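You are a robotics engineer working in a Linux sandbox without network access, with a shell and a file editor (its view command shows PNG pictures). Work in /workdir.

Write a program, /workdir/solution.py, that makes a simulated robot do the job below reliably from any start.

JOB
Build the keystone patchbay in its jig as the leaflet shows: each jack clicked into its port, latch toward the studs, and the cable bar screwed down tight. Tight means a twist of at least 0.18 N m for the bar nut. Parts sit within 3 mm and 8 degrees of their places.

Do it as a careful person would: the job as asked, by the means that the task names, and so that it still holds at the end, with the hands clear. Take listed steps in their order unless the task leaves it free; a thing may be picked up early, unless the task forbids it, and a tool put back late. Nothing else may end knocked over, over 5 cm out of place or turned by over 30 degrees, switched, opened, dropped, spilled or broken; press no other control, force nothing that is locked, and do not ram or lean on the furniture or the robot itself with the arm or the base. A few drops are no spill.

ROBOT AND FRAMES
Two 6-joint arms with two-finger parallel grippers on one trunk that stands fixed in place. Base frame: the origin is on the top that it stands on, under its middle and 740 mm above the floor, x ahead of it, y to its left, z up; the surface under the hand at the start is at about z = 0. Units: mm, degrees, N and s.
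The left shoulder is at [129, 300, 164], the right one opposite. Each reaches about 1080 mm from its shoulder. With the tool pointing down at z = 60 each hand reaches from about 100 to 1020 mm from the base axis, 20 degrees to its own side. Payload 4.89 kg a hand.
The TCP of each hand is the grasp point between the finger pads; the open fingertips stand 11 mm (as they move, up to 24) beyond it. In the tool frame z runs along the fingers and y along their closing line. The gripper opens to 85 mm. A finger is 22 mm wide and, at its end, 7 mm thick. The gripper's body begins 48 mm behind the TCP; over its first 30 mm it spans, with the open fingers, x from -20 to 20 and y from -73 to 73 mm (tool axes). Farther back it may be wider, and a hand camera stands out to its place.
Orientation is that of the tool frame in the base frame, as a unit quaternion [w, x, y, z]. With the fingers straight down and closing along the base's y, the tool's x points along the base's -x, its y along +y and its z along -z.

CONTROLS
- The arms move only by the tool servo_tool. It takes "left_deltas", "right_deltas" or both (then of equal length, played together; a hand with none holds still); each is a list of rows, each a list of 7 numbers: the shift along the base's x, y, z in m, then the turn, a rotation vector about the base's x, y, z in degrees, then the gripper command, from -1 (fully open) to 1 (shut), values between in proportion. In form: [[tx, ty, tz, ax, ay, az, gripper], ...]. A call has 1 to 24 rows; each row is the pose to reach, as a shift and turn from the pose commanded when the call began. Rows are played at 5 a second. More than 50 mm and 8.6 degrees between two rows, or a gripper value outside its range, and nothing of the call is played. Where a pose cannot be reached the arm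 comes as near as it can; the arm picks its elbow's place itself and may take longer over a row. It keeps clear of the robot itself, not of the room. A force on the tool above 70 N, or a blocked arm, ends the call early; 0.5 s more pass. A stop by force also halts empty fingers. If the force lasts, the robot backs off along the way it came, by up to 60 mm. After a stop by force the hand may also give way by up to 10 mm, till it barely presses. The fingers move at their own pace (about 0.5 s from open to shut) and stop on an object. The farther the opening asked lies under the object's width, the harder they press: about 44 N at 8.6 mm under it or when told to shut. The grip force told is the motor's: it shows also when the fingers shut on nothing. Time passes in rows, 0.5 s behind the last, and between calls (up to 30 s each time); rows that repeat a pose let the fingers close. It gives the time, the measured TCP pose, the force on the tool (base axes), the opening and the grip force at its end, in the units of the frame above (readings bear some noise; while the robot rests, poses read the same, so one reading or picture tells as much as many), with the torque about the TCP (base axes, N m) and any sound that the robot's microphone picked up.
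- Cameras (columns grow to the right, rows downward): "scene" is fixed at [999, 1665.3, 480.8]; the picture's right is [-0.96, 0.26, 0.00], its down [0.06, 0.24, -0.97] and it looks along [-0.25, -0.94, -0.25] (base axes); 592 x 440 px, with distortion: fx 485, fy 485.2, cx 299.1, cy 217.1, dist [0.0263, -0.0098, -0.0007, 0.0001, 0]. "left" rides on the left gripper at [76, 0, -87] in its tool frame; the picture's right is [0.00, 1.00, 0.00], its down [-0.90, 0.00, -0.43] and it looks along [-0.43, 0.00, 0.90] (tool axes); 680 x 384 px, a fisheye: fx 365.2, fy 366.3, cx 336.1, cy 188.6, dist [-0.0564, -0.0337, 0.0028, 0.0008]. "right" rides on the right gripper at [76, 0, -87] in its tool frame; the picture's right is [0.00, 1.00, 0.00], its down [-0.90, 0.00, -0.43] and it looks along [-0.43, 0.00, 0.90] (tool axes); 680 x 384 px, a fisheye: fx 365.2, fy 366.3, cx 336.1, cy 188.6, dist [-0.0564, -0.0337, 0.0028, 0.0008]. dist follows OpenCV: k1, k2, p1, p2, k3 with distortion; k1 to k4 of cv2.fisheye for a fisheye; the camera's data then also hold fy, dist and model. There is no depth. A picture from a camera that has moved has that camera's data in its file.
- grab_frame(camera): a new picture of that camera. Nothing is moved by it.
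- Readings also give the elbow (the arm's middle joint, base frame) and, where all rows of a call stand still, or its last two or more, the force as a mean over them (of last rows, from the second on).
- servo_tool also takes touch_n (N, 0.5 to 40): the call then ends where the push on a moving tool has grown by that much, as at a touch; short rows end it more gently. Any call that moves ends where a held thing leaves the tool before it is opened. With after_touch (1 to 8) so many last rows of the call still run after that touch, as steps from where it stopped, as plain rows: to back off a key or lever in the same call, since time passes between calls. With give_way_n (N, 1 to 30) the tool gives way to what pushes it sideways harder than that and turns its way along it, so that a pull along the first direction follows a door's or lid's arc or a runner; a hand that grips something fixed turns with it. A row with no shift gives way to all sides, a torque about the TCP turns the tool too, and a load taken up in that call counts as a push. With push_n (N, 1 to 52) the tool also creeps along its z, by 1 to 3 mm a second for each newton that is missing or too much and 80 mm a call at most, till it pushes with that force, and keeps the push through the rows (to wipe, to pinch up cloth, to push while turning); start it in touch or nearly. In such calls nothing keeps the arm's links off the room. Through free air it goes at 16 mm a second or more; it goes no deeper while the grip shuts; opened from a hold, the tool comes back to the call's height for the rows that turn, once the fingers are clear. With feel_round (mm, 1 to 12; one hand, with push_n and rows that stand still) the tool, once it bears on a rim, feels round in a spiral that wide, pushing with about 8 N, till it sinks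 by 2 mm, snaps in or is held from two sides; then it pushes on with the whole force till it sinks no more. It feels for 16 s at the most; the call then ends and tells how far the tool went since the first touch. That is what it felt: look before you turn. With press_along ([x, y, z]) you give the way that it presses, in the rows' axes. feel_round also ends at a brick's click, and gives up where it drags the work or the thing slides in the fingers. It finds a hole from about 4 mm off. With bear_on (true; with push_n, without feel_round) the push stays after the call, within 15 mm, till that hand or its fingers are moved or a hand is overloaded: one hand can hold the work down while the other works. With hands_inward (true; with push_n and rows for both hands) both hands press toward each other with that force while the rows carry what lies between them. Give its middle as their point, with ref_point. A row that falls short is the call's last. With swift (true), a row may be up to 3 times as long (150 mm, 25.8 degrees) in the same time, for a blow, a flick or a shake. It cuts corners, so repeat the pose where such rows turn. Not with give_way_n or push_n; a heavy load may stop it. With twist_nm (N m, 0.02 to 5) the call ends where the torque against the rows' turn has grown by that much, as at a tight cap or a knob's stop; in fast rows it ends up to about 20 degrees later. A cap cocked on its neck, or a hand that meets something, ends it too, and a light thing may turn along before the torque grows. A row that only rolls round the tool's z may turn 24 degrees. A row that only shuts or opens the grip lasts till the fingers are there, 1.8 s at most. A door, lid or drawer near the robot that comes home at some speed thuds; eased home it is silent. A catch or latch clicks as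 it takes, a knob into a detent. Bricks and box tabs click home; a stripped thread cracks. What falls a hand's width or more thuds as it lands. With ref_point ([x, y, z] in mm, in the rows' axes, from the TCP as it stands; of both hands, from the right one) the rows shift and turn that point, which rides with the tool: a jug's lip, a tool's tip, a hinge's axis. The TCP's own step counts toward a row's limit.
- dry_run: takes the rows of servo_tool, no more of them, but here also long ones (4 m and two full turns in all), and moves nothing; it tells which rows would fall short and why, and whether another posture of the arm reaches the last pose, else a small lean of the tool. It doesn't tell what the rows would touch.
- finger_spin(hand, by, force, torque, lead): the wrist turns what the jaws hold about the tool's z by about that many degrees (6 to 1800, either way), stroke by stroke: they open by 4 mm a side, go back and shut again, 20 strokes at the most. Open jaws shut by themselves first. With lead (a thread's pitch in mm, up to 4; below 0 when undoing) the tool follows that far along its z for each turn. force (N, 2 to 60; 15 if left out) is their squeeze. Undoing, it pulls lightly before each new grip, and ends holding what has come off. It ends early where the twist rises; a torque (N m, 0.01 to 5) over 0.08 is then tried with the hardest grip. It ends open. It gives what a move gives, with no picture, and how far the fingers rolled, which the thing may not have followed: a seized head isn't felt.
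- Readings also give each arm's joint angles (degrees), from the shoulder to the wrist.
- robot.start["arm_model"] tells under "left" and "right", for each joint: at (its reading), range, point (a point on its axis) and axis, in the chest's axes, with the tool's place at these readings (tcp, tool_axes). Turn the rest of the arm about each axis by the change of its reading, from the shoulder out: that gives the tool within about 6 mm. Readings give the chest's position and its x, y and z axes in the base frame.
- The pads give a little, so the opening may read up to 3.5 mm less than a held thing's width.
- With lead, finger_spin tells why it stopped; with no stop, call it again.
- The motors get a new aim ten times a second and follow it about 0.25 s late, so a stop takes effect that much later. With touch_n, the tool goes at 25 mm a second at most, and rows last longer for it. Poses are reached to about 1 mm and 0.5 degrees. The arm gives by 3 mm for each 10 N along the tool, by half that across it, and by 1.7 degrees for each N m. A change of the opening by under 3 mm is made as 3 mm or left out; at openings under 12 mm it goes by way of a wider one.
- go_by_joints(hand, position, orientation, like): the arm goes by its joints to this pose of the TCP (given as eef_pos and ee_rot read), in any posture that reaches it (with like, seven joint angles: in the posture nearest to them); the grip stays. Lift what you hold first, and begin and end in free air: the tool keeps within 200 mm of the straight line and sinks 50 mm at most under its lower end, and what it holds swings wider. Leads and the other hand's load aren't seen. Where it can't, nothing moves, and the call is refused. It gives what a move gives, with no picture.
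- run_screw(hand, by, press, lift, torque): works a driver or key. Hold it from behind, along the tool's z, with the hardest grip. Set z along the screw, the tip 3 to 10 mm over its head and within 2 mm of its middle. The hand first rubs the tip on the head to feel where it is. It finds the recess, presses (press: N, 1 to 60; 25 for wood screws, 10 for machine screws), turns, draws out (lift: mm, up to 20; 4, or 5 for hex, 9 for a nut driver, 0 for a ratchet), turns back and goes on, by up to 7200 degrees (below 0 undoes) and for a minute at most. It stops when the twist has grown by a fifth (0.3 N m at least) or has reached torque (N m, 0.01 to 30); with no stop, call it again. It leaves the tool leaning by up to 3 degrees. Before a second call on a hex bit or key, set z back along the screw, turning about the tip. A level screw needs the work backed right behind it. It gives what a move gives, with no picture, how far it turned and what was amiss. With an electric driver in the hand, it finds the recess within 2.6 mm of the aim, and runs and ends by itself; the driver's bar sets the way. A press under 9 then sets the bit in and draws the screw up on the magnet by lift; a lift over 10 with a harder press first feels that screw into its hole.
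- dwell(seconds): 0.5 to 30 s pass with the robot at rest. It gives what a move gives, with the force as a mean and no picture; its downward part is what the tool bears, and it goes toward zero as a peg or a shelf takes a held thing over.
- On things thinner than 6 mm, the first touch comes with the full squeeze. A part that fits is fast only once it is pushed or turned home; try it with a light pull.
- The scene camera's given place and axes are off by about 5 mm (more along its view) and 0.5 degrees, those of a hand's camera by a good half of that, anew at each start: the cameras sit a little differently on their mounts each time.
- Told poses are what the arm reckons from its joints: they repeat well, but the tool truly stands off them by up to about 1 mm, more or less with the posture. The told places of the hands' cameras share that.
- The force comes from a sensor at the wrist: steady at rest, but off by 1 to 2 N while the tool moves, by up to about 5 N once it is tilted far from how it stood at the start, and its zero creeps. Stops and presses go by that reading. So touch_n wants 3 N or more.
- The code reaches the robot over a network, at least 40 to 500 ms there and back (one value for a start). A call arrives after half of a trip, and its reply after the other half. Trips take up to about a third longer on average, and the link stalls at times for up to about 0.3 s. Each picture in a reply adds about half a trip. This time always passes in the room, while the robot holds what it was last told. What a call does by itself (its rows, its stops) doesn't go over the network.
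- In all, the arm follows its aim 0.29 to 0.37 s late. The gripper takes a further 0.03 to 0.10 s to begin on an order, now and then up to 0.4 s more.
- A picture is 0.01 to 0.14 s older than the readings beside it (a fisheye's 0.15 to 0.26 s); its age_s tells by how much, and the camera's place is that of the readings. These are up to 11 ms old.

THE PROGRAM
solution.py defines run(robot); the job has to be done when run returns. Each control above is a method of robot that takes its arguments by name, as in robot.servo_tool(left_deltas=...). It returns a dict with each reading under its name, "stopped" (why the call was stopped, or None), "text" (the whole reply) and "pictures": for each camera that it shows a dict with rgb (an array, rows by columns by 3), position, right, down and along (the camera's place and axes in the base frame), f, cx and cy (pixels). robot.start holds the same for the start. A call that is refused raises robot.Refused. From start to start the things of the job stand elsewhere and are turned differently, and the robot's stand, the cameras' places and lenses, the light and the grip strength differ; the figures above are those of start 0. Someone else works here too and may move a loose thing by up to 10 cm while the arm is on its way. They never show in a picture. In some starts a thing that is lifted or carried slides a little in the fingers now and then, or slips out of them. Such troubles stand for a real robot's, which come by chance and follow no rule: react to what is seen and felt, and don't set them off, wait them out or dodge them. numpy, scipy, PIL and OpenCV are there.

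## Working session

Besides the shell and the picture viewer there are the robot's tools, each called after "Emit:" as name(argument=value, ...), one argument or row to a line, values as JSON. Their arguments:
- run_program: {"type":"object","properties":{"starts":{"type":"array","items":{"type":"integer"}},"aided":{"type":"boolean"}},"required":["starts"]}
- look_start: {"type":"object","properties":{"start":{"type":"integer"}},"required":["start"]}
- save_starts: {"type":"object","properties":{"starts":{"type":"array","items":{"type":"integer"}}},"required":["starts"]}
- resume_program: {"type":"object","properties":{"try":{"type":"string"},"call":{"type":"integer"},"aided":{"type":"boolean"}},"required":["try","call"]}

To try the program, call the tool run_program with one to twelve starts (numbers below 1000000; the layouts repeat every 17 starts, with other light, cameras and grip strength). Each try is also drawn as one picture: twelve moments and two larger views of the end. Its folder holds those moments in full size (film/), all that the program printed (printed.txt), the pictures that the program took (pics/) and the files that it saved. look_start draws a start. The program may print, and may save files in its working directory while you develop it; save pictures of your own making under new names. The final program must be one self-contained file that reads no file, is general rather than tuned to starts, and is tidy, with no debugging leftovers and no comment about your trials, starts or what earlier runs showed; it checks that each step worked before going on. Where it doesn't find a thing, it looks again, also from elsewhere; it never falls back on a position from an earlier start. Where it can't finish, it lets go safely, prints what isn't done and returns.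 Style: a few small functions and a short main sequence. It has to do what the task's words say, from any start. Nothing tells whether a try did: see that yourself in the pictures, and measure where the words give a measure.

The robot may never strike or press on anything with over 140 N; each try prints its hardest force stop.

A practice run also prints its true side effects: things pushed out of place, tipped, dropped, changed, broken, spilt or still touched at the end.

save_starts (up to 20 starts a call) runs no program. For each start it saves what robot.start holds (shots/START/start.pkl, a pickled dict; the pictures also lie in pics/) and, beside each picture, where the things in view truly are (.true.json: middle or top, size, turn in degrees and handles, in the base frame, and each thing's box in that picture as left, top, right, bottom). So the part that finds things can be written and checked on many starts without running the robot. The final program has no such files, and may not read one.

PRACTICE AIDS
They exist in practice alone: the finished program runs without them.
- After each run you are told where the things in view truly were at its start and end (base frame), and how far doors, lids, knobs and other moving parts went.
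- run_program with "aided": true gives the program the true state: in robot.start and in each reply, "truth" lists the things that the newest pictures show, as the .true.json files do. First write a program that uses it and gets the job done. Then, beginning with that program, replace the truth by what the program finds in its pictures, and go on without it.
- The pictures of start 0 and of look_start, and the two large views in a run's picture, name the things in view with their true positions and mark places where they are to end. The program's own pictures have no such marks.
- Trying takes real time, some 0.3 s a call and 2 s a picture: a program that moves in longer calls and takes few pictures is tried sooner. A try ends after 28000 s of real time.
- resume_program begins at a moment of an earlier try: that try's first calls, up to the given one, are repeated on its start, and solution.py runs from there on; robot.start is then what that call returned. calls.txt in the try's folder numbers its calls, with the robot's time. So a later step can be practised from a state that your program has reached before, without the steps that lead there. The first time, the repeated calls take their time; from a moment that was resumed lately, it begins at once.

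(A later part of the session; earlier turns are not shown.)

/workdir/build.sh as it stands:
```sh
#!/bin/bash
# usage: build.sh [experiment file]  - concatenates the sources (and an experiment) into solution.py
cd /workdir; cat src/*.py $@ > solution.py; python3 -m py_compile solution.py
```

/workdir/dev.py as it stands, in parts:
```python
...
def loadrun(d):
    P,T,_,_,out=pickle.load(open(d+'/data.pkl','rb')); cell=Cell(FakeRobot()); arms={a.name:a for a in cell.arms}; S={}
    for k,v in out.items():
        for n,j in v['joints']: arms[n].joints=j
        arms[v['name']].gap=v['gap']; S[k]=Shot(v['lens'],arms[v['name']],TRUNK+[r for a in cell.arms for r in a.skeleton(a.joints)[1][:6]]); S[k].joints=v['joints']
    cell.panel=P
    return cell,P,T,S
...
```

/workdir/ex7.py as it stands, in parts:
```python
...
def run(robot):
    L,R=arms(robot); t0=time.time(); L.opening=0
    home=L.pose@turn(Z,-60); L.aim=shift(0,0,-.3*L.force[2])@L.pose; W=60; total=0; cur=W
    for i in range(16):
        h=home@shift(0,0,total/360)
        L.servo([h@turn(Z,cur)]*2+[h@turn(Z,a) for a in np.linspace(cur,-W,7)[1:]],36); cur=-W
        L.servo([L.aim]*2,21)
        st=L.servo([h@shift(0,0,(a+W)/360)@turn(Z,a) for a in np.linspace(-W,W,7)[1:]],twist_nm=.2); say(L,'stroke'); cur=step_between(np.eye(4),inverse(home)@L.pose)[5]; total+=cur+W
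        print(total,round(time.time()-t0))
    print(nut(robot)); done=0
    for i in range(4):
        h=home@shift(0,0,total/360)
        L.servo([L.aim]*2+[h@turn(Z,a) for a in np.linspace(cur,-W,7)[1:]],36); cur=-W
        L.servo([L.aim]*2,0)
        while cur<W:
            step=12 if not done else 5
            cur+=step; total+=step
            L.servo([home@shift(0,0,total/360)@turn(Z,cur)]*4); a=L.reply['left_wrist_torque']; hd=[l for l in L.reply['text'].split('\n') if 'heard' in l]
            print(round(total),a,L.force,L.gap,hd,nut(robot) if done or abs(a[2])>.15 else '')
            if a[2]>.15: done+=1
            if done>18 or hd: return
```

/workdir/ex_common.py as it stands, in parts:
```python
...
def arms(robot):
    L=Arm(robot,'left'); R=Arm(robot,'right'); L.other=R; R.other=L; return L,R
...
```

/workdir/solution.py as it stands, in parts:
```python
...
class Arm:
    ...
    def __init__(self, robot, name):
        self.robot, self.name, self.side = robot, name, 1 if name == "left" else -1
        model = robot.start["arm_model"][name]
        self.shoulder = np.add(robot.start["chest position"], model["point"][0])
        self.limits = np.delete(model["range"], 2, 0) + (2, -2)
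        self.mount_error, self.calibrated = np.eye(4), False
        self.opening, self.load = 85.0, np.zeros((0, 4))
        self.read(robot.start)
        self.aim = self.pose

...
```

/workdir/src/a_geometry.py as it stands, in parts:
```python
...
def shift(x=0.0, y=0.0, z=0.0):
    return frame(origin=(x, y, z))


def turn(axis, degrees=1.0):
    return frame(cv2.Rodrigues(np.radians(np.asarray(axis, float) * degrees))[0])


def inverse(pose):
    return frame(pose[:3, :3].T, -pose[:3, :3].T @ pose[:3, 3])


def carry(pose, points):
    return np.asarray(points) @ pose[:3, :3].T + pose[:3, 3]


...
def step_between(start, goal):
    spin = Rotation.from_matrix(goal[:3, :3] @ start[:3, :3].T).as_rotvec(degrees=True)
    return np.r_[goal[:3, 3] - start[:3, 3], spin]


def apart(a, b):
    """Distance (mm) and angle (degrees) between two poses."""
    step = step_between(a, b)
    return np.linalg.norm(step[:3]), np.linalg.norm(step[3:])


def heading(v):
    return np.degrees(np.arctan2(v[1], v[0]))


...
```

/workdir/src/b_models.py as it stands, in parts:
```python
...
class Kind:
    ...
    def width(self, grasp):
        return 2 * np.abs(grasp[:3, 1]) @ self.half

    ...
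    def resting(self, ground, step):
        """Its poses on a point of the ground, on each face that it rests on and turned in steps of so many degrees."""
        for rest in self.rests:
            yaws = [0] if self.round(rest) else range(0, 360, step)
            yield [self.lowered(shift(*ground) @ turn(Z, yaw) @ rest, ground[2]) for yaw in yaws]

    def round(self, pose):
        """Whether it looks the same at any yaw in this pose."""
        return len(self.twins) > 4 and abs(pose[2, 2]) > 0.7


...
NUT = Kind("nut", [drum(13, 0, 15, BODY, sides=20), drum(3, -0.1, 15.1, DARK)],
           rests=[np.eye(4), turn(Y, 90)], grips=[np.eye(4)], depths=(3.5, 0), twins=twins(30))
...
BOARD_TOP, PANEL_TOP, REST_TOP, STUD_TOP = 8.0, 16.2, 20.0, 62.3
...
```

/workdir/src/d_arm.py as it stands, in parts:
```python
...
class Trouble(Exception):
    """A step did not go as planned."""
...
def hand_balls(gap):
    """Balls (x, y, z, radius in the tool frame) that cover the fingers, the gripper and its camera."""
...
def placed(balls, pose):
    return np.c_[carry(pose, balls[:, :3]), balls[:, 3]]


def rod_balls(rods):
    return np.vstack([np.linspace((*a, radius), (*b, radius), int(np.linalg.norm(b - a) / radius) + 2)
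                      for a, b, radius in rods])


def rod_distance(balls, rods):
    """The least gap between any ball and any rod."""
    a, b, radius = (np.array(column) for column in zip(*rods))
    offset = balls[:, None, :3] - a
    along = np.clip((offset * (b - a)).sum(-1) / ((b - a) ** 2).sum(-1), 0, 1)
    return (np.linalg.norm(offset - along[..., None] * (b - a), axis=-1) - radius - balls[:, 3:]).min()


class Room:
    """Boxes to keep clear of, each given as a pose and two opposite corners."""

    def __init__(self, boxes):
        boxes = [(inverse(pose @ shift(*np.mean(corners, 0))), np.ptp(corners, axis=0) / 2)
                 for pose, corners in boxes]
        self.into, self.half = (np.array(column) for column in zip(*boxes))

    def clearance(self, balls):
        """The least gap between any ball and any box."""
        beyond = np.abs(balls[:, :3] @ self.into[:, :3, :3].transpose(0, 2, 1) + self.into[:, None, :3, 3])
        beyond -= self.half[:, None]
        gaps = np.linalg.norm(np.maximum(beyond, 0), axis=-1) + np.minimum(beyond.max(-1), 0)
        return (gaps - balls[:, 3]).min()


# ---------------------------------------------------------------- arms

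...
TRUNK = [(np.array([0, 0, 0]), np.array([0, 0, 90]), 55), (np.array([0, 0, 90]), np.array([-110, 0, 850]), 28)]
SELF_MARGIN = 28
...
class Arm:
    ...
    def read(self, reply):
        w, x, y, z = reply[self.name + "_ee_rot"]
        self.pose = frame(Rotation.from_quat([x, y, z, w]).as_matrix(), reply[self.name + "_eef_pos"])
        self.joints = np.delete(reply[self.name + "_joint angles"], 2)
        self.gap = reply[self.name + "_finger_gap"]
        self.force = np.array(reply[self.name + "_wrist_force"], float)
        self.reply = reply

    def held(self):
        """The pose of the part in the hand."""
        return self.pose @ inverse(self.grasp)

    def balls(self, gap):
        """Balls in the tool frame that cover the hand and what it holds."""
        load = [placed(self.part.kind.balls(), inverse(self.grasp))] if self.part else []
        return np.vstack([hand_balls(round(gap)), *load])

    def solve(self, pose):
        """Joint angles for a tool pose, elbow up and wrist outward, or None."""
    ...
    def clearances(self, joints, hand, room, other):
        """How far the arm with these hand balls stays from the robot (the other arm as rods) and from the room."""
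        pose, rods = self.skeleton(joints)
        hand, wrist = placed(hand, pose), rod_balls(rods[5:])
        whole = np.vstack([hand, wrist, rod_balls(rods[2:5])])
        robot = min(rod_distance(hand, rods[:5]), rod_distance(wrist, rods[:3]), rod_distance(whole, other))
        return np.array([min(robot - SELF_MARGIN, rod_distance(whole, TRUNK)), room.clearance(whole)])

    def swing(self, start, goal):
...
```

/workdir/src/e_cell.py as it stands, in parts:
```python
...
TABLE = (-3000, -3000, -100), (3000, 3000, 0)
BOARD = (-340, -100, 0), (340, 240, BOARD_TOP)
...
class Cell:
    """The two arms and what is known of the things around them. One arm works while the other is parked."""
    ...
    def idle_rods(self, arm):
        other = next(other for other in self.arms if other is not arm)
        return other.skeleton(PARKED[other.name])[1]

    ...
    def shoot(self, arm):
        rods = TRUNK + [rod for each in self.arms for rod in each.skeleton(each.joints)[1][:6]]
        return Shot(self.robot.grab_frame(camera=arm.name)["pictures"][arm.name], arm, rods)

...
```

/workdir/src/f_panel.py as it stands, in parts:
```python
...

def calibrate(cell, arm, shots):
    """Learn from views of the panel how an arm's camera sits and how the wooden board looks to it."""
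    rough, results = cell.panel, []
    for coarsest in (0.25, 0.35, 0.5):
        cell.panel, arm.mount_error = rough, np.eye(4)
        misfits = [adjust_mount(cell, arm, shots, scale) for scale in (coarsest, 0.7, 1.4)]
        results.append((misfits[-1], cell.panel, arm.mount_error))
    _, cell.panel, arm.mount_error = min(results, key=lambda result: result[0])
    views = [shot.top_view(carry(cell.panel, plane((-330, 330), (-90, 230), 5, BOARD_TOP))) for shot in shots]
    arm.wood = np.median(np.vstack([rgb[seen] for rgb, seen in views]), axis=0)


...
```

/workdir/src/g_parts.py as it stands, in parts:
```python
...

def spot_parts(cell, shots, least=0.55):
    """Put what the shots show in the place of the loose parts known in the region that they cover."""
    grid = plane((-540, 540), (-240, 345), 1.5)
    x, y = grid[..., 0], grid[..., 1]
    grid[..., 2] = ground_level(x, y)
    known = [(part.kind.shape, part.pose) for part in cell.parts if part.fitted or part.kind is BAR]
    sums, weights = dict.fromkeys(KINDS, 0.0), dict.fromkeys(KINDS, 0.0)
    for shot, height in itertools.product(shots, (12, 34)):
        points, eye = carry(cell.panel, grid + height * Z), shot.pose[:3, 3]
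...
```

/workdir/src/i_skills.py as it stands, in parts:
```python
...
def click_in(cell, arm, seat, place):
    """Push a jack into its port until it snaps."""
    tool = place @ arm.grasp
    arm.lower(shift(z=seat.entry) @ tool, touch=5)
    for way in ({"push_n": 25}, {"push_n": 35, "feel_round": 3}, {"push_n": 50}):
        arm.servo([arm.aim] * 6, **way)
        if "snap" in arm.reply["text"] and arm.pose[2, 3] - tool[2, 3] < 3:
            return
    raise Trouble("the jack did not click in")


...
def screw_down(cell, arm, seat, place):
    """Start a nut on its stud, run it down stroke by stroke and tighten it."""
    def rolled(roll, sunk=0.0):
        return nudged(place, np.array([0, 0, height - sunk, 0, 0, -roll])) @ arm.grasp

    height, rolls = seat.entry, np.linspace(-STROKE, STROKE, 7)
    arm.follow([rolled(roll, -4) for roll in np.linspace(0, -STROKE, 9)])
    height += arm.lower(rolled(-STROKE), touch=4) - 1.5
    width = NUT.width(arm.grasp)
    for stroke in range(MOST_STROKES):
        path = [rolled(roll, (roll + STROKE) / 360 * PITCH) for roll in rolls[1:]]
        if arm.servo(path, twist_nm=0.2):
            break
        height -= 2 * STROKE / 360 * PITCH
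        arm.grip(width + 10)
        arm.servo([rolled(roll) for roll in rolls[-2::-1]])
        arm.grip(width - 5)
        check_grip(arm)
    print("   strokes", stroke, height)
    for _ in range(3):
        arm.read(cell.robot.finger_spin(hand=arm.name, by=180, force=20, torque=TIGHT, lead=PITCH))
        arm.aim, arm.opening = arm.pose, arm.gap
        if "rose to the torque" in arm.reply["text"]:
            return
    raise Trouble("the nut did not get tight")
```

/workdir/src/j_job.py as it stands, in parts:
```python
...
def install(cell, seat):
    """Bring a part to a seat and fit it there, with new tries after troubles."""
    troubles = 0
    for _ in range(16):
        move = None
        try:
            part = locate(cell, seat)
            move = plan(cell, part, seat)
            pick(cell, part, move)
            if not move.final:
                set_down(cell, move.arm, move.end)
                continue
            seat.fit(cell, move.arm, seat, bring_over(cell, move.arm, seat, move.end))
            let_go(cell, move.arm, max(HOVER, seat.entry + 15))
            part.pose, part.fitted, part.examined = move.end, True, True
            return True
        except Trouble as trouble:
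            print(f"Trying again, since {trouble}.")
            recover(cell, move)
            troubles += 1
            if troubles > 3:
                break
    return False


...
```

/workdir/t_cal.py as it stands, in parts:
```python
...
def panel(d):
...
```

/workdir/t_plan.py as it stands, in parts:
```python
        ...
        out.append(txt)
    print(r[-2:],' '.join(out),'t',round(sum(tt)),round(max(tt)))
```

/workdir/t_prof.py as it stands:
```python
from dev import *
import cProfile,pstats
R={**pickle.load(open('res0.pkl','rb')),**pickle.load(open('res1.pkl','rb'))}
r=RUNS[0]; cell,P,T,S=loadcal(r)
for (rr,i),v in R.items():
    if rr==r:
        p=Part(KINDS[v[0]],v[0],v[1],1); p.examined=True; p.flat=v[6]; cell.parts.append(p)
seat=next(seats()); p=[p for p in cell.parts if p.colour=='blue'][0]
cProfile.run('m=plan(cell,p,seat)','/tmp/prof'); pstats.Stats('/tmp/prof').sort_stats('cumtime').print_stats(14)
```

```bash
cd /workdir; python3 - <<'E'
s=open('src/d_arm.py').read()
i=s.index("def rod_balls"); j=s.index("class Room")
s=s[:i]+'''def rod_balls(rods):
    """Balls that stand in for rods, each given as two ends and a radius."""
    return np.array([(*(a + (b - a) * t), radius) for a, b, radius in rods
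                     for t in np.linspace(0, 1, int(np.linalg.norm(b - a) / radius) + 2)])


def rod_distance(balls, rods):
    """The least gap between any ball and any rod."""
    a, b, radius = (np.array(column) for column in zip(*rods))
    offset, span = balls.T[:3, None] - a.T[..., None], (b - a).T[..., None]
    along = np.clip(sum(offset * span) / sum(span * span), 0, 1)
    return (np.sqrt(sum((offset - along * span) ** 2)) - radius[:, None] - balls[:, 3]).min()


'''+s[j:]
i=s.index("        beyond = np.abs(balls[:, :3]"); j=s.index("# ---------------------------------------------------------------- arms")
s=s[:i]+'''        x, y, z = (np.abs(self.into[:, axis, :3] @ balls.T[:3] + self.into[:, axis, 3:]) - self.half[:, axis, None]
                   for axis in range(3))
        outside = np.sqrt(sum(np.maximum(beyond, 0) ** 2 for beyond in (x, y, z)))
        return (outside + np.minimum(np.maximum(np.maximum(x, y), z), 0) - balls[:, 3]).min()


'''+s[j:]
s=s.replace('''        hand, wrist = placed(hand, pose), rod_balls(rods[5:])
        whole = np.vstack([hand, wrist, rod_balls(rods[2:5])])
        robot = min(rod_distance(hand, rods[:5]), rod_distance(wrist, rods[:3]), rod_distance(whole, other))
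        return np.array([min(robot - SELF_MARGIN, rod_distance(whole, TRUNK)), room.clearance(whole)])
''','''        hand, wrist = placed(hand, pose), rod_balls(rods[5:])
        whole = np.vstack([hand, wrist, rod_balls(rods[2:5])])
        robot = min(rod_distance(hand, rods[:5]), rod_distance(wrist, rods[:3]), rod_distance(whole, other))
        return np.array([min(robot - SELF_MARGIN, rod_distance(whole, TRUNK)), room.clearance(whole)])
''')
s=s.replace('''    return np.array([(*(a + (b - a) * t), radius) for a, b, radius in rods
                     for t in np.linspace(0, 1, int(np.linalg.norm(b - a) / radius) + 2)])
''','''    a, b, radius = (np.array(column) for column in zip(*rods))
    counts = (np.linalg.norm(b - a, axis=1) / radius).astype(int) + 2
    along = np.concatenate([np.arange(count) / (count - 1) for count in counts])[:, None]
    return np.c_[a.repeat(counts, 0) + along * (b - a).repeat(counts, 0), radius.repeat(counts)]
''')
open('src/d_arm.py','w').write(s)
E
cat > src/h_plan.py <<'E'


# ---------------------------------------------------------------- choosing holds

HOVER, SLACK, STROKE = 55, 16, 60
TIGHTEST, EASY = np.array([-10, 1.5]), np.array([15, 8])
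STAGE_SPOTS = [(x, y) for y in (72, -66, 190) for x in range(-180, 181, 45)] + [(-172, 15), (172, 15)]
Seat = collections.namedtuple("Seat", "name kind colour pose entry fit")
Move = collections.namedtuple("Move", "arm grasp start end final")


def free_spots(cell, part, goal):
    """Points on the board where a part may be set down, the best first."""
    room, found = cell.room(part, floor=-100), []
    for x, y in STAGE_SPOTS:
        spot = carry(cell.panel, (x, y, BOARD_TOP))
        space = room.clearance(np.array([[*spot + 5 * Z, 0]]))
        if space > 30:
            way = np.linalg.norm(spot - goal[:3, 3]) + np.linalg.norm(spot - part.pose[:3, 3]) / 2
            found.append((way - 5 * min(space, 40), spot))
    return [spot for _, spot in sorted(found, key=lambda choice: choice[0])]


class Planner:
    """Finds the holds (arm, number of a grasp) that bring a part to its seat, with stops on the board if need be."""

    def __init__(self, cell, part, seat):
        self.cell, self.part, self.seat, self.kind = cell, part, seat, part.kind
        self.room, self.ground = cell.room(part, floor=-5), Room([(np.eye(4), TABLE), (cell.panel, BOARD)])
        self.idle = {arm: cell.idle_rods(arm) for arm in cell.arms}
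        self.places = {"start": part.pose, "seat": cell.panel @ seat.pose}
        for rank, spot in enumerate(free_spots(cell, part, self.places["seat"])):
            for rest, poses in zip(range(self.kind.safe_rests), self.kind.resting(spot, 30)):
                self.places.update({(rank, rest, yaw): pose for yaw, pose in enumerate(poses)})
        for name in ("grasps", "effort", "onward", "stops"):
            setattr(self, name, functools.lru_cache(None)(getattr(self, name)))

    def grasps(self, place):
        """For each grasp that comes from above at a place and clears the ground: its cost and the twins it suits."""
        if place not in ("start", "seat") and place != (0, place[1], 0):
            return self.grasps((0, place[1], 0))
        found = collections.defaultdict(list)
        for twin, (number, (grasp, cost)) in itertools.product(self.kind.twins, enumerate(self.kind.grasps)):
            tool = self.places[place] @ twin @ grasp
            lean, skew = np.degrees([np.arccos(np.clip(-tool[2, 2], -1, 1)), np.arcsin(min(abs(tool[2, 1]), 1))])
            if lean > 62 or skew > 35 or place == "seat" and (lean > 1 or abs(grasp[1, 1]) < 0.9):
                continue
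            if self.ground.clearance(placed(hand_balls(round(self.kind.width(grasp))), tool)) > TIGHTEST[1]:
                found[number].append((cost + lean / 15 + skew / 3, twin))
        return found

    def awkwardness(self, arm, tool, width, final):
        """What it costs that an arm comes near things at and above a tool pose; infinite if it cannot go there."""
        tools = [tool, shift(z=max(HOVER, final * (self.seat.entry + 15))) @ tool]
        tools += [tool @ turn(Z, roll) for roll in (-STROKE, STROKE) if final and self.kind is NUT]
        solutions = [arm.solve(pose) for pose in tools]
        if any(joints is None for joints in solutions) or np.ptp(solutions, axis=0).max() > 150:
            return np.inf
        hand, margins = np.vstack([hand_balls(round(width)), hand_balls(round(width) + SLACK)]), EASY
        for joints in solutions:
            margins = np.minimum(margins, arm.clearances(joints, hand, self.room, self.idle[arm]))
            if (margins < TIGHTEST).any():
                return np.inf
        failures = sum(other is arm and max(apart(tool, pose)) < 10 for other, pose in self.cell.shunned)
        return (EASY - margins) @ (0.5, 1.5) + 40 * failures

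    def effort(self, hold, place):
        """The cost of a hold at a place, and the part's pose there that suits it best."""
        arm, grasp = hold[0], self.kind.grasps[hold[1]][0]
        ways = [(cost, self.places[place] @ twin) for cost, twin in self.grasps(place).get(hold[1], [])]
        ways = [(cost + self.awkwardness(arm, pose @ grasp, self.kind.width(grasp), place == "seat"), pose)
                for cost, pose in ways]
        return min(ways, key=lambda way: way[0], default=(np.inf, None))

    def onward(self, hold, moves, spots):
        """The cost of getting to the seat in so many moves, the first with this hold, and where that one ends."""
        if moves == 1:
            return self.effort(hold, "seat")[0], "seat"
        best = np.inf, None
        for cost, place, then in self.stops(moves - 1, spots):
            least = cost + 12 * (then[0] is not hold[0]) + min(
                (own for own, _ in self.grasps(place).get(hold[1], [])), default=np.inf)
            if least < best[0] - 2:
                total = cost + 12 * (then[0] is not hold[0]) + self.effort(hold, place)[0]
                best = (total, place) if total < best[0] else best
        return best

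    def stops(self, moves, spots):
        """Cost, place and hold for each way to the seat in so many moves from one of the best spots."""
        ways = [(place, hold) for place in self.places if place not in ("start", "seat") and place[0] < spots
                for hold in itertools.product(self.cell.arms, self.grasps(place))]
        ways = [(self.onward(hold, moves, spots)[0] + self.effort(hold, place)[0] + place[0] / 2, place, hold)
                for place, hold in ways if self.onward(hold, moves, spots)[0] < np.inf]
        return sorted((way for way in ways if way[0] < np.inf), key=lambda way: way[0])

    def next_move(self):
        holds = [(self.effort(hold, "start")[0] + 6 * self.cell.arms.index(hold[0]), hold)
                 for hold in itertools.product(self.cell.arms, self.grasps("start"))]
        for moves, spots in ((1, 0), (2, 6), (2, 99), (3, 5), (3, 12))[0 if self.part.flat else 1:]:
            ways = [(cost + self.onward(hold, moves, spots)[0], hold) for cost, hold in holds if cost < np.inf]
            cost, hold = min(ways, key=lambda way: way[0], default=(np.inf, None))
            if cost < np.inf:
                start, end = (self.effort(hold, place)[1] for place in ("start", self.onward(hold, moves, spots)[1]))
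                return Move(hold[0], self.kind.grasps[hold[1]][0], start, end, moves == 1)
        raise Trouble(f"no hand can get hold of the {self.part.colour} {self.kind.name}")
E
sed -i 's/plan(cell, part, seat)/Planner(cell, part, seat).next_move()/' src/j_job.py; sed -i 's/plan(cell,p,seat)/Planner(cell,p,seat).next_move()/' t_plan.py t_prof.py
sed -i "s/    print(r\[-2:\],' '.join(out),'t',round(sum(tt)),round(max(tt)))/    print(r[-2:],' '.join(out),'t',round(sum(tt)),round(max(tt)),flush=True)/" t_plan.py
OMP_NUM_THREADS=1 timeout 300 python3 t_prof.py | cut -c1-130 | tail -20;  (OMP_NUM_THREADS=1 timeout 400 python3 t_plan.py 0 & OMP_NUM_THREADS=1 timeout 400 python3 t_plan.py 1; wait)
```

```text
   Ordered by: cumulative time
   List reduced from 127 to 14 due to restriction <14>

   ncalls  tottime  percall  cumtime  percall filename:lineno(function)
        1    0.000    0.000   11.998   11.998 {built-in method builtins.exec}
        1    0.000    0.000   11.998   11.998 <string>:1(<module>)
        1    0.001    0.001   11.970   11.970 <string>:1100(next_move)
 1868/204    0.699    0.000   11.864    0.058 <string>:1079(onward)
      4/3    0.162    0.041   10.951    3.650 <string>:1092(stops)
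    14527    0.093    0.000   10.734    0.001 <string>:1071(effort)
    14123    0.213    0.000   10.575    0.001 <string>:1056(awkwardness)
    18377    0.141    0.000    8.803    0.000 <string>:505(clearances)
    73508    2.098    0.000    3.898    0.000 <string>:384(rod_distance)
    36754    0.575    0.000    1.527    0.000 <string>:376(rod_balls)
   247439    1.179    0.000    1.493    0.000 {built-in method builtins.sum}
    18844    0.397    0.000    1.477    0.000 <string>:400(clearance)
    18379    1.140    0.000    1.251    0.000 <string>:480(skeleton)
    28246    0.887    0.000    1.236    0.000 <string>:458(solve)


tool vs fk [1.11 0.55 1.23 0.17 0.13 0.15]
17 L30/60L L0/0L30/60L R30/60R L30/60R R0/0R30/60R R30/60R L18/15R30/60R L0/0L30/60L L R R L L t 52 10
21 L30/60L L30/60L L0/0L30/60R R30/60R R0/0R30/60R R0/0R30/60R L49/60R R15/15R30/60R L R R R R t 52 11
18 L30/60L R45/45R R0/0R30/60R R15/15R30/60R R30/60R R45/45R R45/45R L L L L L t 28 9
19 L15/15L30/60L L0/0L30/60L L30/60L R30/60R R30/60R R20/30R30/60R L30/60R L30/60L L L L L t 36 11
20 L30/60L L0/0L30/60L L30/30L30/60L R30/60R R0/0R30/60R R30/60R R30/60R L30/60L L L L L t 39 12
22 L0/0L30/60L L0/0L30/60L L30/60L R0/0R30/60R R45/45R R23/60R L30/60R L30/60R L R R R R t 41 11
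23 L30/60L L30/60L R45/45R L30/60R R0/0R30/60R R30/60R R15/15R30/60R L30/60L L L L L L t 31 10
24 L30/60L L0/0L30/60L L30/60R R30/60R R15/15R30/60R R0/0R30/60R R0/0R30/60R L30/60R L L L L R t 52 11
25 L30/30L30/60L L15/15L30/60L L30/60L R30/60R R45/45R L30/60R L30/60R L0/0L30/60L L R R R0/0L L t 43 11
27 L45/45L R0/0R30/60R L30/60R R15/15R30/60R R30/60R R30/30R30/60R R45/45R R L L L t 38 10
28 L30/60L L26/15L30/60L R0/0R30/60R L30/60R L30/60L R30/60R L45/45R R30/60R L L L L15/15L L t 31 10
30 R45/45R R0/0R30/60R L30/60R R45/45R30/60R R30/60R R30/60R R30/60R L30/60R R R R R R t 33 11
29 L0/0L30/60L R15/15R30/60R L30/60L R0/0R30/60R R0/0R30/60R R30/60R L30/60R L30/60L L L L L L t 51 12
31 L30/60L L30/60L L30/60L R0/0R30/60R R30/60R R30/60R L30/60R L30/60R R R R R R t 22 9
```

```bash
cd /workdir; d=$(ls -d runs/019_* | head -1); ls $d; ls $d/pics | head -8; head -8 $d/calls.txt | cut -c1-150; df -h /workdir | tail -1; du -sh runs
cat > dbg.py <<'E'


import pickle, time, traceback
np.set_printoptions(suppress=True, precision=1, linewidth=200)
LOG = open("log.txt", "w"); STATE = dict(calls=0, t=0, truth=None, shots=[], depth=0, marks=[])
_print = print
def log(*a): _print(f"{STATE['calls']:4d} {STATE['t']:6.0f} " + " " * STATE["depth"], *a, file=LOG, flush=True)
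def print(*a):
    log(*a)
    if not str(a[0]).startswith((" ", "Done")): _print(*a)
class Proxy:
    def __init__(s, r): s.r, s.start, s.Refused = r, r.start, r.Refused
    def __getattr__(s, n):
        def call(**k):
            STATE["calls"] += 1
            try: out = getattr(s.r, n)(**k)
            except s.Refused as e: log("refused", n, e); raise
            STATE["t"] = out.get("time_s", STATE["t"])
            if n == "grab_frame": STATE["truth"] = out.get("truth")
            heard = [l for l in out["text"].split("\n") if "heard" in l]
            opts = {a: b for a, b in k.items() if "deltas" not in a}
            if n not in ("dry_run", "grab_frame") and (heard or out.get("stopped") or opts):
                h = k.get("hand") or [a for a in k if "deltas" in a][0][:-7]
                log(" ", n[:6], opts, "z", out[h + "_eef_pos"][2], "F", out[h + "_wrist_force"], "Tz", out[h + "_wrist_torque"][2], "gap", out[h + "_finger_gap"], str(out.get("stopped") or "")[:90], *heard,
                    *([out["text"].split("\n")[-1][:200]] if "feel_round" in k or n == "finger_spin" else []))
            return out
        return call
def truth_near(pose):
    T = [t for t in STATE["truth"] or [] if "centre" in t]
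    if not T: return ""
    t = min(T, key=lambda t: np.linalg.norm(np.subtract(t["centre"], pose[:3, 3])))
    return f"| {t['name']} true-est {np.subtract(t['centre'], pose[:3, 3])} tilt {t.get('tilt')} est {np.degrees(np.arccos(np.clip(pose[2, 2], -1, 1))):.0f}"
def loc(cell, pose): return carry(inverse(cell.panel), pose[:3, 3])
def wrap(name, after):
    f = globals()[name]
    def g(*a, **k):
        out = f(*a, **k); after(out, *a, **k); return out
    globals()[name] = g
_shoot = Cell.shoot
def shoot(s, arm):
    shot = _shoot(s, arm)
    STATE["shots"].append(dict(call=STATE["calls"], name=arm.name, gap=arm.gap, pose=arm.pose, joints=[(a.name, a.joints) for a in s.arms], truth=STATE["truth"], grasp=arm.grasp,
        part=arm.part and (arm.part.kind.name, arm.part.colour), lens={k: v for k, v in shot.lens.items() if k != "rgb"}))
    if arm.part: log("held", f"gap {arm.gap}", truth_near(arm.held()))
    return shot
Cell.shoot = shoot
_next = Planner.next_move
def next_move(s):
    m = _next(s); lean = lambda P: round(np.degrees(np.arccos(min(1, -(P @ m.grasp)[2, 2]))))
    log("MOVE", s.part.colour, m.arm.name, loc(s.cell, m.start), "->", "seat" if m.final else loc(s.cell, m.end), "lean", lean(m.start), lean(m.end), "width", round(s.kind.width(m.grasp), 1))
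    return m
Planner.next_move = next_move
wrap("examine", lambda ok, cell, part, *a, **k: log("examine", part.colour, ok, loc(cell, part.pose), "flat" if part.flat else "LEANING", truth_near(part.pose)))
wrap("seen_at", lambda pose, cell, part, start, *a, **k: log("seen_at", step_between(start, pose), truth_near(pose)))
wrap("spot_parts", lambda _, cell, *a, **k: log("spotted", [(p.colour, *loc(cell, p.pose)[:2].round().astype(int).tolist(), round(float(p.score), 2)) for p in cell.parts if not p.fitted]))
wrap("calibrate", lambda _, cell, arm, *a: log("calibrated", arm.name, step_between(np.eye(4), arm.mount_error), cell.panel[:2, 3], round(heading(cell.panel[:, 0]), 2)))
def snapshot(cell, tag):
    STATE["marks"].append(dict(call=STATE["calls"], tag=tag, panel=cell.panel, order=[a.name for a in cell.arms], arms={a.name: (a.mount_error, a.wood, a.aim, a.opening, a.tare) for a in cell.arms},
        parts=[(p.kind.name, p.colour, p.pose, p.score, p.examined, p.flat, p.fitted) for p in cell.parts]))
    pickle.dump((STATE["shots"], STATE["marks"]), open("data.pkl", "wb"))
_locate = locate
def locate(cell, seat):
    STATE["cell"] = cell; snapshot(cell, seat.name); log("LOCATE", seat.name); return _locate(cell, seat)
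_run = run
def run(robot):
    t0 = time.time()
    try: _run(Proxy(robot))
    except Exception: log(traceback.format_exc()); _print(traceback.format_exc()[-700:])
    if "cell" in STATE: snapshot(STATE["cell"], "end")
    _print("sim", STATE["t"], "real", round(time.time() - t0), "calls", STATE["calls"])
E
./build.sh dbg.py
```

```text
calls.txt
data.pkl
film
film.png
pics
printed.txt
solution.py
000_left.json
000_left.png
000_right.json
000_right.png
000_scene.json
000_scene.png
008_left.json
008_left.png
1 1.5 s servo_tool
2 3.1 s servo_tool
3 3.2 s dry_run
4 7.8 s servo_tool
5 7.9 s dry_run
6 11.1 s servo_tool
7 11.2 s grab_frame
8 11.5 s dry_run
/dev/vda        252G  2.4G   79G   3% /
910M	runs
```

Emit:
run_program(
  starts=[17,18,19],
  aided=true,
)

```text
start 17: the program ran to its end; ended at 1291 s after 570 calls; force stops 0; side effects: pp panel was pushed out of place; picture: runs/020_start17/film.png
truly, at the start (base frame, mm): spacer tube middle [469.0, 469.0, 25.0], turned -79.0 degrees; spacer tube middle [534.0, 310.0, 25.0], turned -91.0 degrees; cable bar middle [390.0, 284.0, 23.0], turned -135.0 degrees; panel jack middle [372.0, 555.0, 17.0], turned -169.0 degrees; panel jack middle [488.0, 252.0, 17.0], turned 98.0 degrees; panel jack middle [583.0, 533.0, 17.0], turned -146.0 degrees; panel jack middle [219.0, 56.0, 17.0], turned 55.0 degrees; panel jack middle [499.0, 678.0, 9.0], turned 4.0 degrees; panel jack middle [529.0, 639.0, 13.0], turned 45.0 degrees; panel jack middle [163.0, 263.0, 17.0], turned -110.0 degrees; panel jack middle [120.0, 207.0, 18.0], turned -83.0 degrees; bar nut middle [293.0, 158.0, 16.0], turned -115.0 degrees; bar nut middle [61.0, 75.0, 8.0], turned -117.0 degrees; patchbay leaflet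 middle [535.0, 99.0, 133.0], turned -136.0 degrees; patchbay kit board middle [348.0, 327.0, 10.0], turned -135.0 degrees; blue network lead middle [567.0, 749.0, 3.0]
truly, at the end (base frame, mm): spacer tube middle [469.0, 468.0, 25.0], turned -79.0 degrees; spacer tube middle [534.0, 310.0, 25.0], turned -91.0 degrees; cable bar middle [391.0, 284.0, 23.0], turned -135.0 degrees; panel jack middle [280.0, 327.0, 30.0], turned 1.0 degrees; panel jack middle [303.0, 327.0, 32.0], turned 2.0 degrees; panel jack middle [423.0, 329.0, 42.0], turned 1.0 degrees; panel jack middle [219.0, 56.0, 17.0], turned 52.0 degrees; panel jack middle [499.0, 678.0, 9.0], turned 10.0 degrees; panel jack middle [530.0, 640.0, 13.0], turned 45.0 degrees; panel jack middle [327.0, 328.0, 34.0], turned 2.0 degrees; panel jack middle [352.0, 328.0, 37.0], turned -1.0 degrees; bar nut middle [295.0, 160.0, 16.0], turned -115.0 degrees; bar nut middle [61.0, 75.0, 8.0], turned -117.0 degrees
Trying again, since the right arm did not get through: it fell short.
Trying again, since the jack did not click in.
Trying again, since the jack did not click in.
Trying again, since the fingers met something on the way to the green jack.
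Not done: the green jack in port 4, the green jack in port 8, the red jack in port 6, the white jack in port 5, the spacer on stud 1, the spacer on stud 2, the cable bar on the spacers, the nut on stud 1, the nut on stud 2.
sim 1290.6 real 1905 calls 570

start 18: the program ran to its end; ended at 452 s after 244 calls; force stops 0; side effects: none; picture: runs/020_start18/film.png
truly, at the start (base frame, mm): spacer tube middle [630.0, 632.0, 17.0], turned -116.0 degrees; spacer tube middle [544.0, 359.0, 25.0], turned -26.0 degrees; cable bar middle [390.0, 284.0, 23.0], turned -135.0 degrees; panel jack middle [619.0, 479.0, 17.0], turned 107.0 degrees; panel jack middle [397.0, 522.0, 17.0], turned 61.0 degrees; panel jack middle [170.0, 102.0, 17.0], turned -10.0 degrees; panel jack middle [456.0, 505.0, 17.0], turned 54.0 degrees; panel jack middle [485.0, 465.0, 17.0], turned 92.0 degrees; panel jack middle [226.0, 45.0, 17.0], turned -169.0 degrees; panel jack middle [103.0, 272.0, 17.0], turned -12.0 degrees; bar nut middle [366.0, 148.0, 16.0], turned 156.0 degrees; bar nut middle [223.0, 210.0, 16.0], turned 148.0 degrees; patchbay leaflet middle [539.0, 112.0, 133.0], turned -135.0 degrees; blue network lead middle [567.0, 749.0, 3.0]; white network lead middle [616.0, 700.0, 3.0]; blue network plug middle [631.0, 840.0, 6.0], turned -45.0 degrees
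truly, at the end (base frame, mm): spacer tube middle [630.0, 632.0, 17.0], turned -116.0 degrees; spacer tube middle [545.0, 359.0, 25.0], turned -26.0 degrees; cable bar middle [390.0, 284.0, 23.0], turned -135.0 degrees; panel jack middle [356.0, 437.0, 24.0], turned -134.0 degrees; panel jack middle [339.0, 420.0, 25.0], turned -135.0 degrees; panel jack middle [397.0, 522.0, 17.0], turned 61.0 degrees; panel jack middle [170.0, 102.0, 17.0], turned -10.0 degrees; panel jack middle [456.0, 505.0, 17.0], turned 100.0 degrees; panel jack middle [485.0, 465.0, 17.0], turned 92.0 degrees; panel jack middle [226.0, 45.0, 17.0], turned -169.0 degrees; panel jack middle [103.0, 272.0, 17.0], turned -12.0 degrees; bar nut middle [366.0, 148.0, 16.0], turned 156.0 degrees; bar nut middle [223.0, 210.0, 16.0], turned 148.0 degrees
Trying again, since the right arm finds no clear way.
Trying again, since the right arm finds no clear way.
Trying again, since the right arm finds no clear way.
Trying again, since the right arm finds no clear way.
Not done: the orange jack in port 3, the orange jack in port 7, the green jack in port 4, the green jack in port 8, the red jack in port 6, the white jack in port 5, the spacer on stud 1, the spacer on stud 2, the cable bar on the spacers, the nut on stud 1, the nut on stud 2.
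sim 452.4 real 592 calls 244

start 19: the program ran to its end; ended at 1742 s after 778 calls; force stops 0; side effects: pp panel was pushed out of place; picture: runs/020_start19/film.png
truly, at the start (base frame, mm): spacer tube middle [530.0, 471.0, 25.0], turned 16.0 degrees; spacer tube middle [522.0, 520.0, 25.0], turned 176.0 degrees; cable bar middle [390.0, 284.0, 23.0], turned -135.0 degrees; panel jack middle [471.0, 533.0, 17.0], turned -152.0 degrees; panel jack middle [465.0, 225.0, 17.0], turned 156.0 degrees; panel jack middle [524.0, 627.0, 17.0], turned 49.0 degrees; panel jack middle [87.0, 95.0, 13.0], turned -135.0 degrees; panel jack middle [461.0, 468.0, 17.0], turned 69.0 degrees; panel jack middle [544.0, 351.0, 17.0], turned -107.0 degrees; panel jack middle [246.0, 82.0, 17.0], turned -21.0 degrees; panel jack middle [173.0, 228.0, 17.0], turned -108.0 degrees; bar nut middle [432.0, 418.0, 16.0], turned 132.0 degrees; bar nut middle [235.0, 402.0, 16.0], turned 130.0 degrees; patchbay leaflet middle [550.0, 113.0, 133.0], turned -136.0 degrees; patchbay kit board middle [348.0, 327.0, 10.0], turned -135.0 degrees; keystone panel middle [298.0, 376.0, 35.0], turned -135.0 degrees
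truly, at the end (base frame, mm): spacer tube middle [531.0, 471.0, 25.0], turned 16.0 degrees; spacer tube middle [522.0, 520.0, 25.0], turned 176.0 degrees; cable bar middle [391.0, 284.0, 23.0], turned -135.0 degrees; panel jack middle [421.0, 444.0, 37.0], turned -118.0 degrees; panel jack middle [410.0, 422.0, 37.0], turned -118.0 degrees; panel jack middle [399.0, 401.0, 37.0], turned -117.0 degrees; panel jack middle [343.0, 295.0, 37.0], turned -117.0 degrees; panel jack middle [377.0, 358.0, 42.0], turned -118.0 degrees; panel jack middle [366.0, 337.0, 37.0], turned -118.0 degrees; panel jack middle [354.0, 316.0, 37.0], turned -117.0 degrees; panel jack middle [388.0, 380.0, 37.0], turned -117.0 degrees; bar nut middle [431.0, 419.0, 17.0], turned 132.0 degrees; bar nut middle [235.0, 402.0, 16.0], turned 130.0 degrees
Trying again, since the jack did not click in.
Trying again, since no white jack was found.
Trying again, since no white jack was found.
Trying again, since no white jack was found.
Not done: the white jack in port 5, the spacer on stud 1, the spacer on stud 2, the cable bar on the spacers, the nut on stud 1, the nut on stud 2.
sim 1741.3 real 2317 calls 778
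```

```bash
cd /workdir; head -48 runs/020_start17/log.txt | cut -c1-230; echo ...; grep -h -B9 -A3 "did not click" runs/020_start17/log.txt runs/020_start19/log.txt | cut -c1-260
```

```text
  20     36  calibrated left [-0.   2.4  9.6 -0.3  0.1 -0.5] [298.7 375.9] -134.52
  37     84  calibrated right [-2.4 -0.4 -2.6 -0.2  0.5 -0.3] [297.5 376.4] -134.41
  70    159  spotted [('white', 0, 130, 0.0), ('blue', -179, -75, 0.97), ('blue', -48, 225, 0.98), ('green', 246, -5, 0.97), ('green', 283, 170, 0.96), ('red', -347, -21, 0.96), ('orange', 179, -19, 0.97), ('orange', -310, 89, 0.8
  70    159  LOCATE the blue jack in port 1
  76    171  examine blue True [-179.6  -71.9   16. ] flat | panel jack true-est [ 0.2 -0.   0.9] tilt 90 est 90
  76    171  MOVE blue left [-179.6  -71.9   16. ] -> [-135.   -66.    23.7] lean 30 60 width 24.6
  79    179  seen_at [ 0.5  0.4  0.   0.   0.  -0.3] | panel jack true-est [-0.3 -0.4  0.9] tilt 90 est 90
  81    184    servo_ {'touch_n': 6} z 36.6 F [2.2, -0.8, 0.3] Tz 0.05 gap 40.0 
  88    200    servo_ {'touch_n': 4} z 39.4 F [-2.5, -0.1, -1.2] Tz 0.27 gap 24.8 stopped in row 7 (left hand): the force on the tool changed by as much as was asked; the c
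  90    204  LOCATE the blue jack in port 1
  96    213  examine blue True [-135.5  -66.3   23.6] flat | panel jack true-est [ 0.1 -0.5  0.3] tilt 0 est 0
  96    213  MOVE blue left [-135.5  -66.3   23.6] -> seat lean 0 0 width 24.6
  99    220  seen_at [ 0.1 -0.3  0.  -0.   0.  -0.8] | panel jack true-est [-0.  -0.3  0.3] tilt 0 est 0
 101    226    servo_ {'touch_n': 6} z 47.1 F [0.8, 0.2, -0.1] Tz 0.01 gap 40.8 
 103    228  held gap 24.8 | panel jack true-est [-0.9 -0.6  0.1] tilt 1 est 0
 103    228  seen_at [ 0.1 -0.1 -0.   0.  -0.   0. ] | panel jack true-est [-1.  -0.5  0.3] tilt 1 est 0
 108    240  held gap 24.8 | panel jack true-est [ 0.6 -0.2  0.3] tilt 1 est 0
 108    240  seen_at [ 0.2 -0.2 -0.   0.  -0.  -0.1] | panel jack true-est [ 0.4 -0.   0.3] tilt 1 est 0
 108    240     slide [ 0.   0.3 -0.   0.   0.  -0.1]
 108    240     panel [ 1.1 -0.6  0.  -0.   0.  -0.2]
 111    245    servo_ {'touch_n': 5} z 56.0 F [-0.3, 0.1, -0.4] Tz 0.01 gap 24.8 stopped in row 5 (left hand): the force on the tool changed by as much as was asked; the c
 112    248    servo_ {'push_n': 25} z 47.4 F [-6.6, -1.5, 18.0] Tz 0.03 gap 24.8  heard: snap
 115    253  Done: the blue jack in port 1.
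 115    253  LOCATE the blue jack in port 2
 121    261  examine blue True [-45.2 223.3  16.1] flat | panel jack true-est [-0.7 -0.4  0.9] tilt 90 est 90
 121    261  MOVE blue left [-45.2 223.3  16.1] -> [-45.   72.   16.1] lean 0 0 width 31.4
 124    278  seen_at [-0.2 -0.4  0.   0.   0.  -0.3] | panel jack true-est [-0.4 -0.   0.9] tilt 90 est 90
 126    283    servo_ {'touch_n': 6} z 35.8 F [0.5, 0.4, -0.2] Tz 0.02 gap 47.2 
 132    293    servo_ {'touch_n': 4} z 36.1 F [0.8, 0.4, 0.3] Tz 0.01 gap 31.6 stopped in row 8 (left hand): the force on the tool changed by as much as was asked; the c
 134    297  LOCATE the blue jack in port 2
 140    304  examine blue True [-45.3  71.7  16.1] flat | panel jack true-est [-0.4 -0.5  0.9] tilt 90 est 90
 140    304  MOVE blue left [-45.3  71.7  16.1] -> [-45.   72.   23.7] lean 30 60 width 24.6
 143    311  seen_at [ 0.5  0.   0.   0.  -0.  -0. ] | panel jack true-est [-0.9 -0.5  0.9] tilt 90 est 90
 145    316    servo_ {'touch_n': 6} z 35.9 F [1.6, 0.3, 1.7] Tz 0.09 gap 41.2 
 152    336    servo_ {'touch_n': 4} z 38.6 F [2.8, 0.0, 3.4] Tz 0.31 gap 24.8 stopped in row 8 (left hand): the force on the tool changed by as much as was asked; the c
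 154    340  LOCATE the blue jack in port 2
 160    349  examine blue True [-45.1  73.8  23.7] flat | panel jack true-est [0.3 0.1 0.3] tilt 0 est 0
 160    349  MOVE blue left [-45.1  73.8  23.7] -> seat lean 0 0 width 24.6
 163    358  seen_at [ 0.1  0.1  0.   0.  -0.  -0.7] | panel jack true-est [ 0.1 -0.   0.3] tilt 0 est 0
 165    363    servo_ {'touch_n': 6} z 46.7 F [0.1, 0.8, 0.2] Tz 0.0 gap 41.2 
 167    365  held gap 24.8 | panel jack true-est [-0.4 -0.1  0.3] tilt 0 est 0
 167    365  seen_at [ 0.  -0.1  0.  -0.  -0.  -0.1] | panel jack true-est [-0.4 -0.   0.3] tilt 0 est 0
 171    370  held gap 24.8 | panel jack true-est [ 0.1 -0.5 -0.4] tilt 1 est 0
 171    370  seen_at [-0.4 -0.1 -0.  -0.   0.   0.6] | panel jack true-est [ 0.4 -0.4 -0.4] tilt 1 est 0
 171    370     slide [ 0.3 -0.2 -0.   0.   0.   0.6]
 171    370     panel [ 1.5 -0.   0.  -0.   0.  -0.3]
 174    377    servo_ {'touch_n': 5} z 53.5 F [0.5, 1.0, 0.3] Tz 0.0 gap 24.8 stopped in row 6 (left hand): the force on the tool changed by as much as was asked; the c
 175    379    servo_ {'push_n': 25} z 47.3 F [-4.6, -3.1, 24.3] Tz -0.02 gap 24.8  heard: snap
...
 493   1113  seen_at [-0.2 -0.3  0.   0.   0.   0.6] | panel jack true-est [ 0.7 -0.6  1.3] tilt 2 est 0
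 497   1118  held gap 24.8 | panel jack true-est [ 0.2 -0.4  0.9] tilt 2 est 0
 497   1118  seen_at [-0.3  0.2 -0.  -0.   0.   0.8] | panel jack true-est [ 0.5 -0.7  0.9] tilt 2 est 0
 497   1118     slide [ 0.  -0.4 -0.   0.  -0.   0.8]
 497   1118     panel [ 0.3  2.2 -0.   0.  -0.   0.2]
 500   1125    servo_ {'touch_n': 5} z 55.0 F [0.3, 0.8, -2.1] Tz 0.03 gap 24.8 stopped in row 6 (right hand): the force on the tool changed by as much as was asked; the 
 501   1127    servo_ {'push_n': 25} z 54.1 F [-2.3, -7.4, 21.5] Tz 0.02 gap 24.8 
 502   1142    servo_ {'push_n': 35, 'feel_round': 3} z 49.8 F [0.8, 0.7, -0.6] Tz -0.01 gap 24.8 stopped in row 6 (right hand): it sank and bears again, or is held from two sides; the com stopped in row 6 (right hand): it sank and bears again, or is held from
 503   1144    servo_ {'push_n': 50} z 45.5 F [-3.5, -15.6, 43.0] Tz 0.03 gap 24.4 
 503   1144  Trying again, since the jack did not click in.
 506   1150  LOCATE the green jack in port 4
 512   1158  examine green True [-5.6 -4.  23.7] flat | panel jack true-est [ 0.4 -2.2  4.3] tilt 4 est 0
 512   1158  MOVE green right [-5.6 -4.  23.7] -> seat lean 0 0 width 24.6
--
 519   1175  seen_at [-1.3 -0.4 -0.  -0.   0.   0.6] | panel jack true-est [2.8 1.2 4.3] tilt 4 est 0
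 523   1179  held gap 24.4 | panel jack true-est [2.8 0.8 5.4] tilt 4 est 0
 523   1179  seen_at [ 0.2  0.1  0.   0.   0.  -0.2] | panel jack true-est [2.6 0.7 5.4] tilt 4 est 0
 523   1179     slide [-0.2  0.1  0.  -0.  -0.  -0.2]
 523   1179     panel [ 1.8  1.5  0.  -0.   0.  -1.1]
 526   1186    servo_ {'touch_n': 5} z 52.4 F [0.1, 0.2, -2.8] Tz 0.03 gap 24.4 
 527   1188    servo_ {'push_n': 25} z 47.1 F [-1.5, -1.2, 13.4] Tz 0.03 gap 24.4 
 528   1197    servo_ {'push_n': 35, 'feel_round': 3} z 47.3 F [0.7, 0.2, -0.5] Tz 0.02 gap 24.4 stopped in row 6 (right hand): it sank and bears again, or is held from two sides; the com stopped in row 6 (right hand): it sank and bears again, or is held from 
 529   1199    servo_ {'push_n': 50} z 45.6 F [-5.6, -13.9, 43.4] Tz 0.1 gap 24.4 
 529   1199  Trying again, since the jack did not click in.
 532   1206  LOCATE the green jack in port 4
 538   1214  examine green True [-18.2  -4.   23.7] flat | panel jack true-est [ 0.7 -3.2  5.3] tilt 4 est 0
 538   1214  MOVE green right [-18.2  -4.   23.7] -> [-0.  72.  23.7] lean 45 45 width 24.6
--
 490   1140  seen_at [ 0.7  0.3 -0.  -0.  -0.  -1.2] | panel jack true-est [-0.4  0.1  0.3] tilt 0 est 0
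 494   1145  held gap 24.7 | panel jack true-est [-0.6 -0.4  0.3] tilt 0 est 0
 494   1145  seen_at [-0.2 -0.1 -0.  -0.  -0.   0.1] | panel jack true-est [-0.4 -0.4  0.3] tilt 0 est 0
 494   1145     slide [ 0.2 -0.1  0.   0.   0.   0.1]
 494   1145     panel [ 0.3 -1.1 -0.   0.  -0.  -0.7]
 497   1152    servo_ {'touch_n': 5} z 54.2 F [-0.1, -0.4, 0.3] Tz -0.04 gap 24.7 stopped in row 6 (left hand): the force on the tool changed by as much as was asked; the c
 498   1153    servo_ {'push_n': 25} z 51.9 F [-5.4, -0.1, 18.2] Tz -0.02 gap 24.7 
 499   1168    servo_ {'push_n': 35, 'feel_round': 3} z 51.0 F [0.0, 1.9, 7.0] Tz -0.04 gap 24.7  chest axes: [[1.0, 0.0, 0.0001], [0.0, 1.0, 0.0001], [-0.0001, -0.0001, 1.0]]
 500   1170    servo_ {'push_n': 50} z 51.0 F [-0.2, 1.7, 6.8] Tz -0.04 gap 24.7 
 500   1170  Trying again, since the jack did not click in.
 505   1178    servo_ {'touch_n': 4} z 67.3 F [0.0, -1.1, -5.1] Tz -0.05 gap 24.7 stopped in row 1 (left hand): the force on the tool changed by as much as was asked; the c
 508   1183  LOCATE the white jack in port 5
 514   1191  examine white False [-44.1  71.9  43.9] flat | panel jack true-est [-3.1  0.2 -1.9] tilt 9 est 0
```

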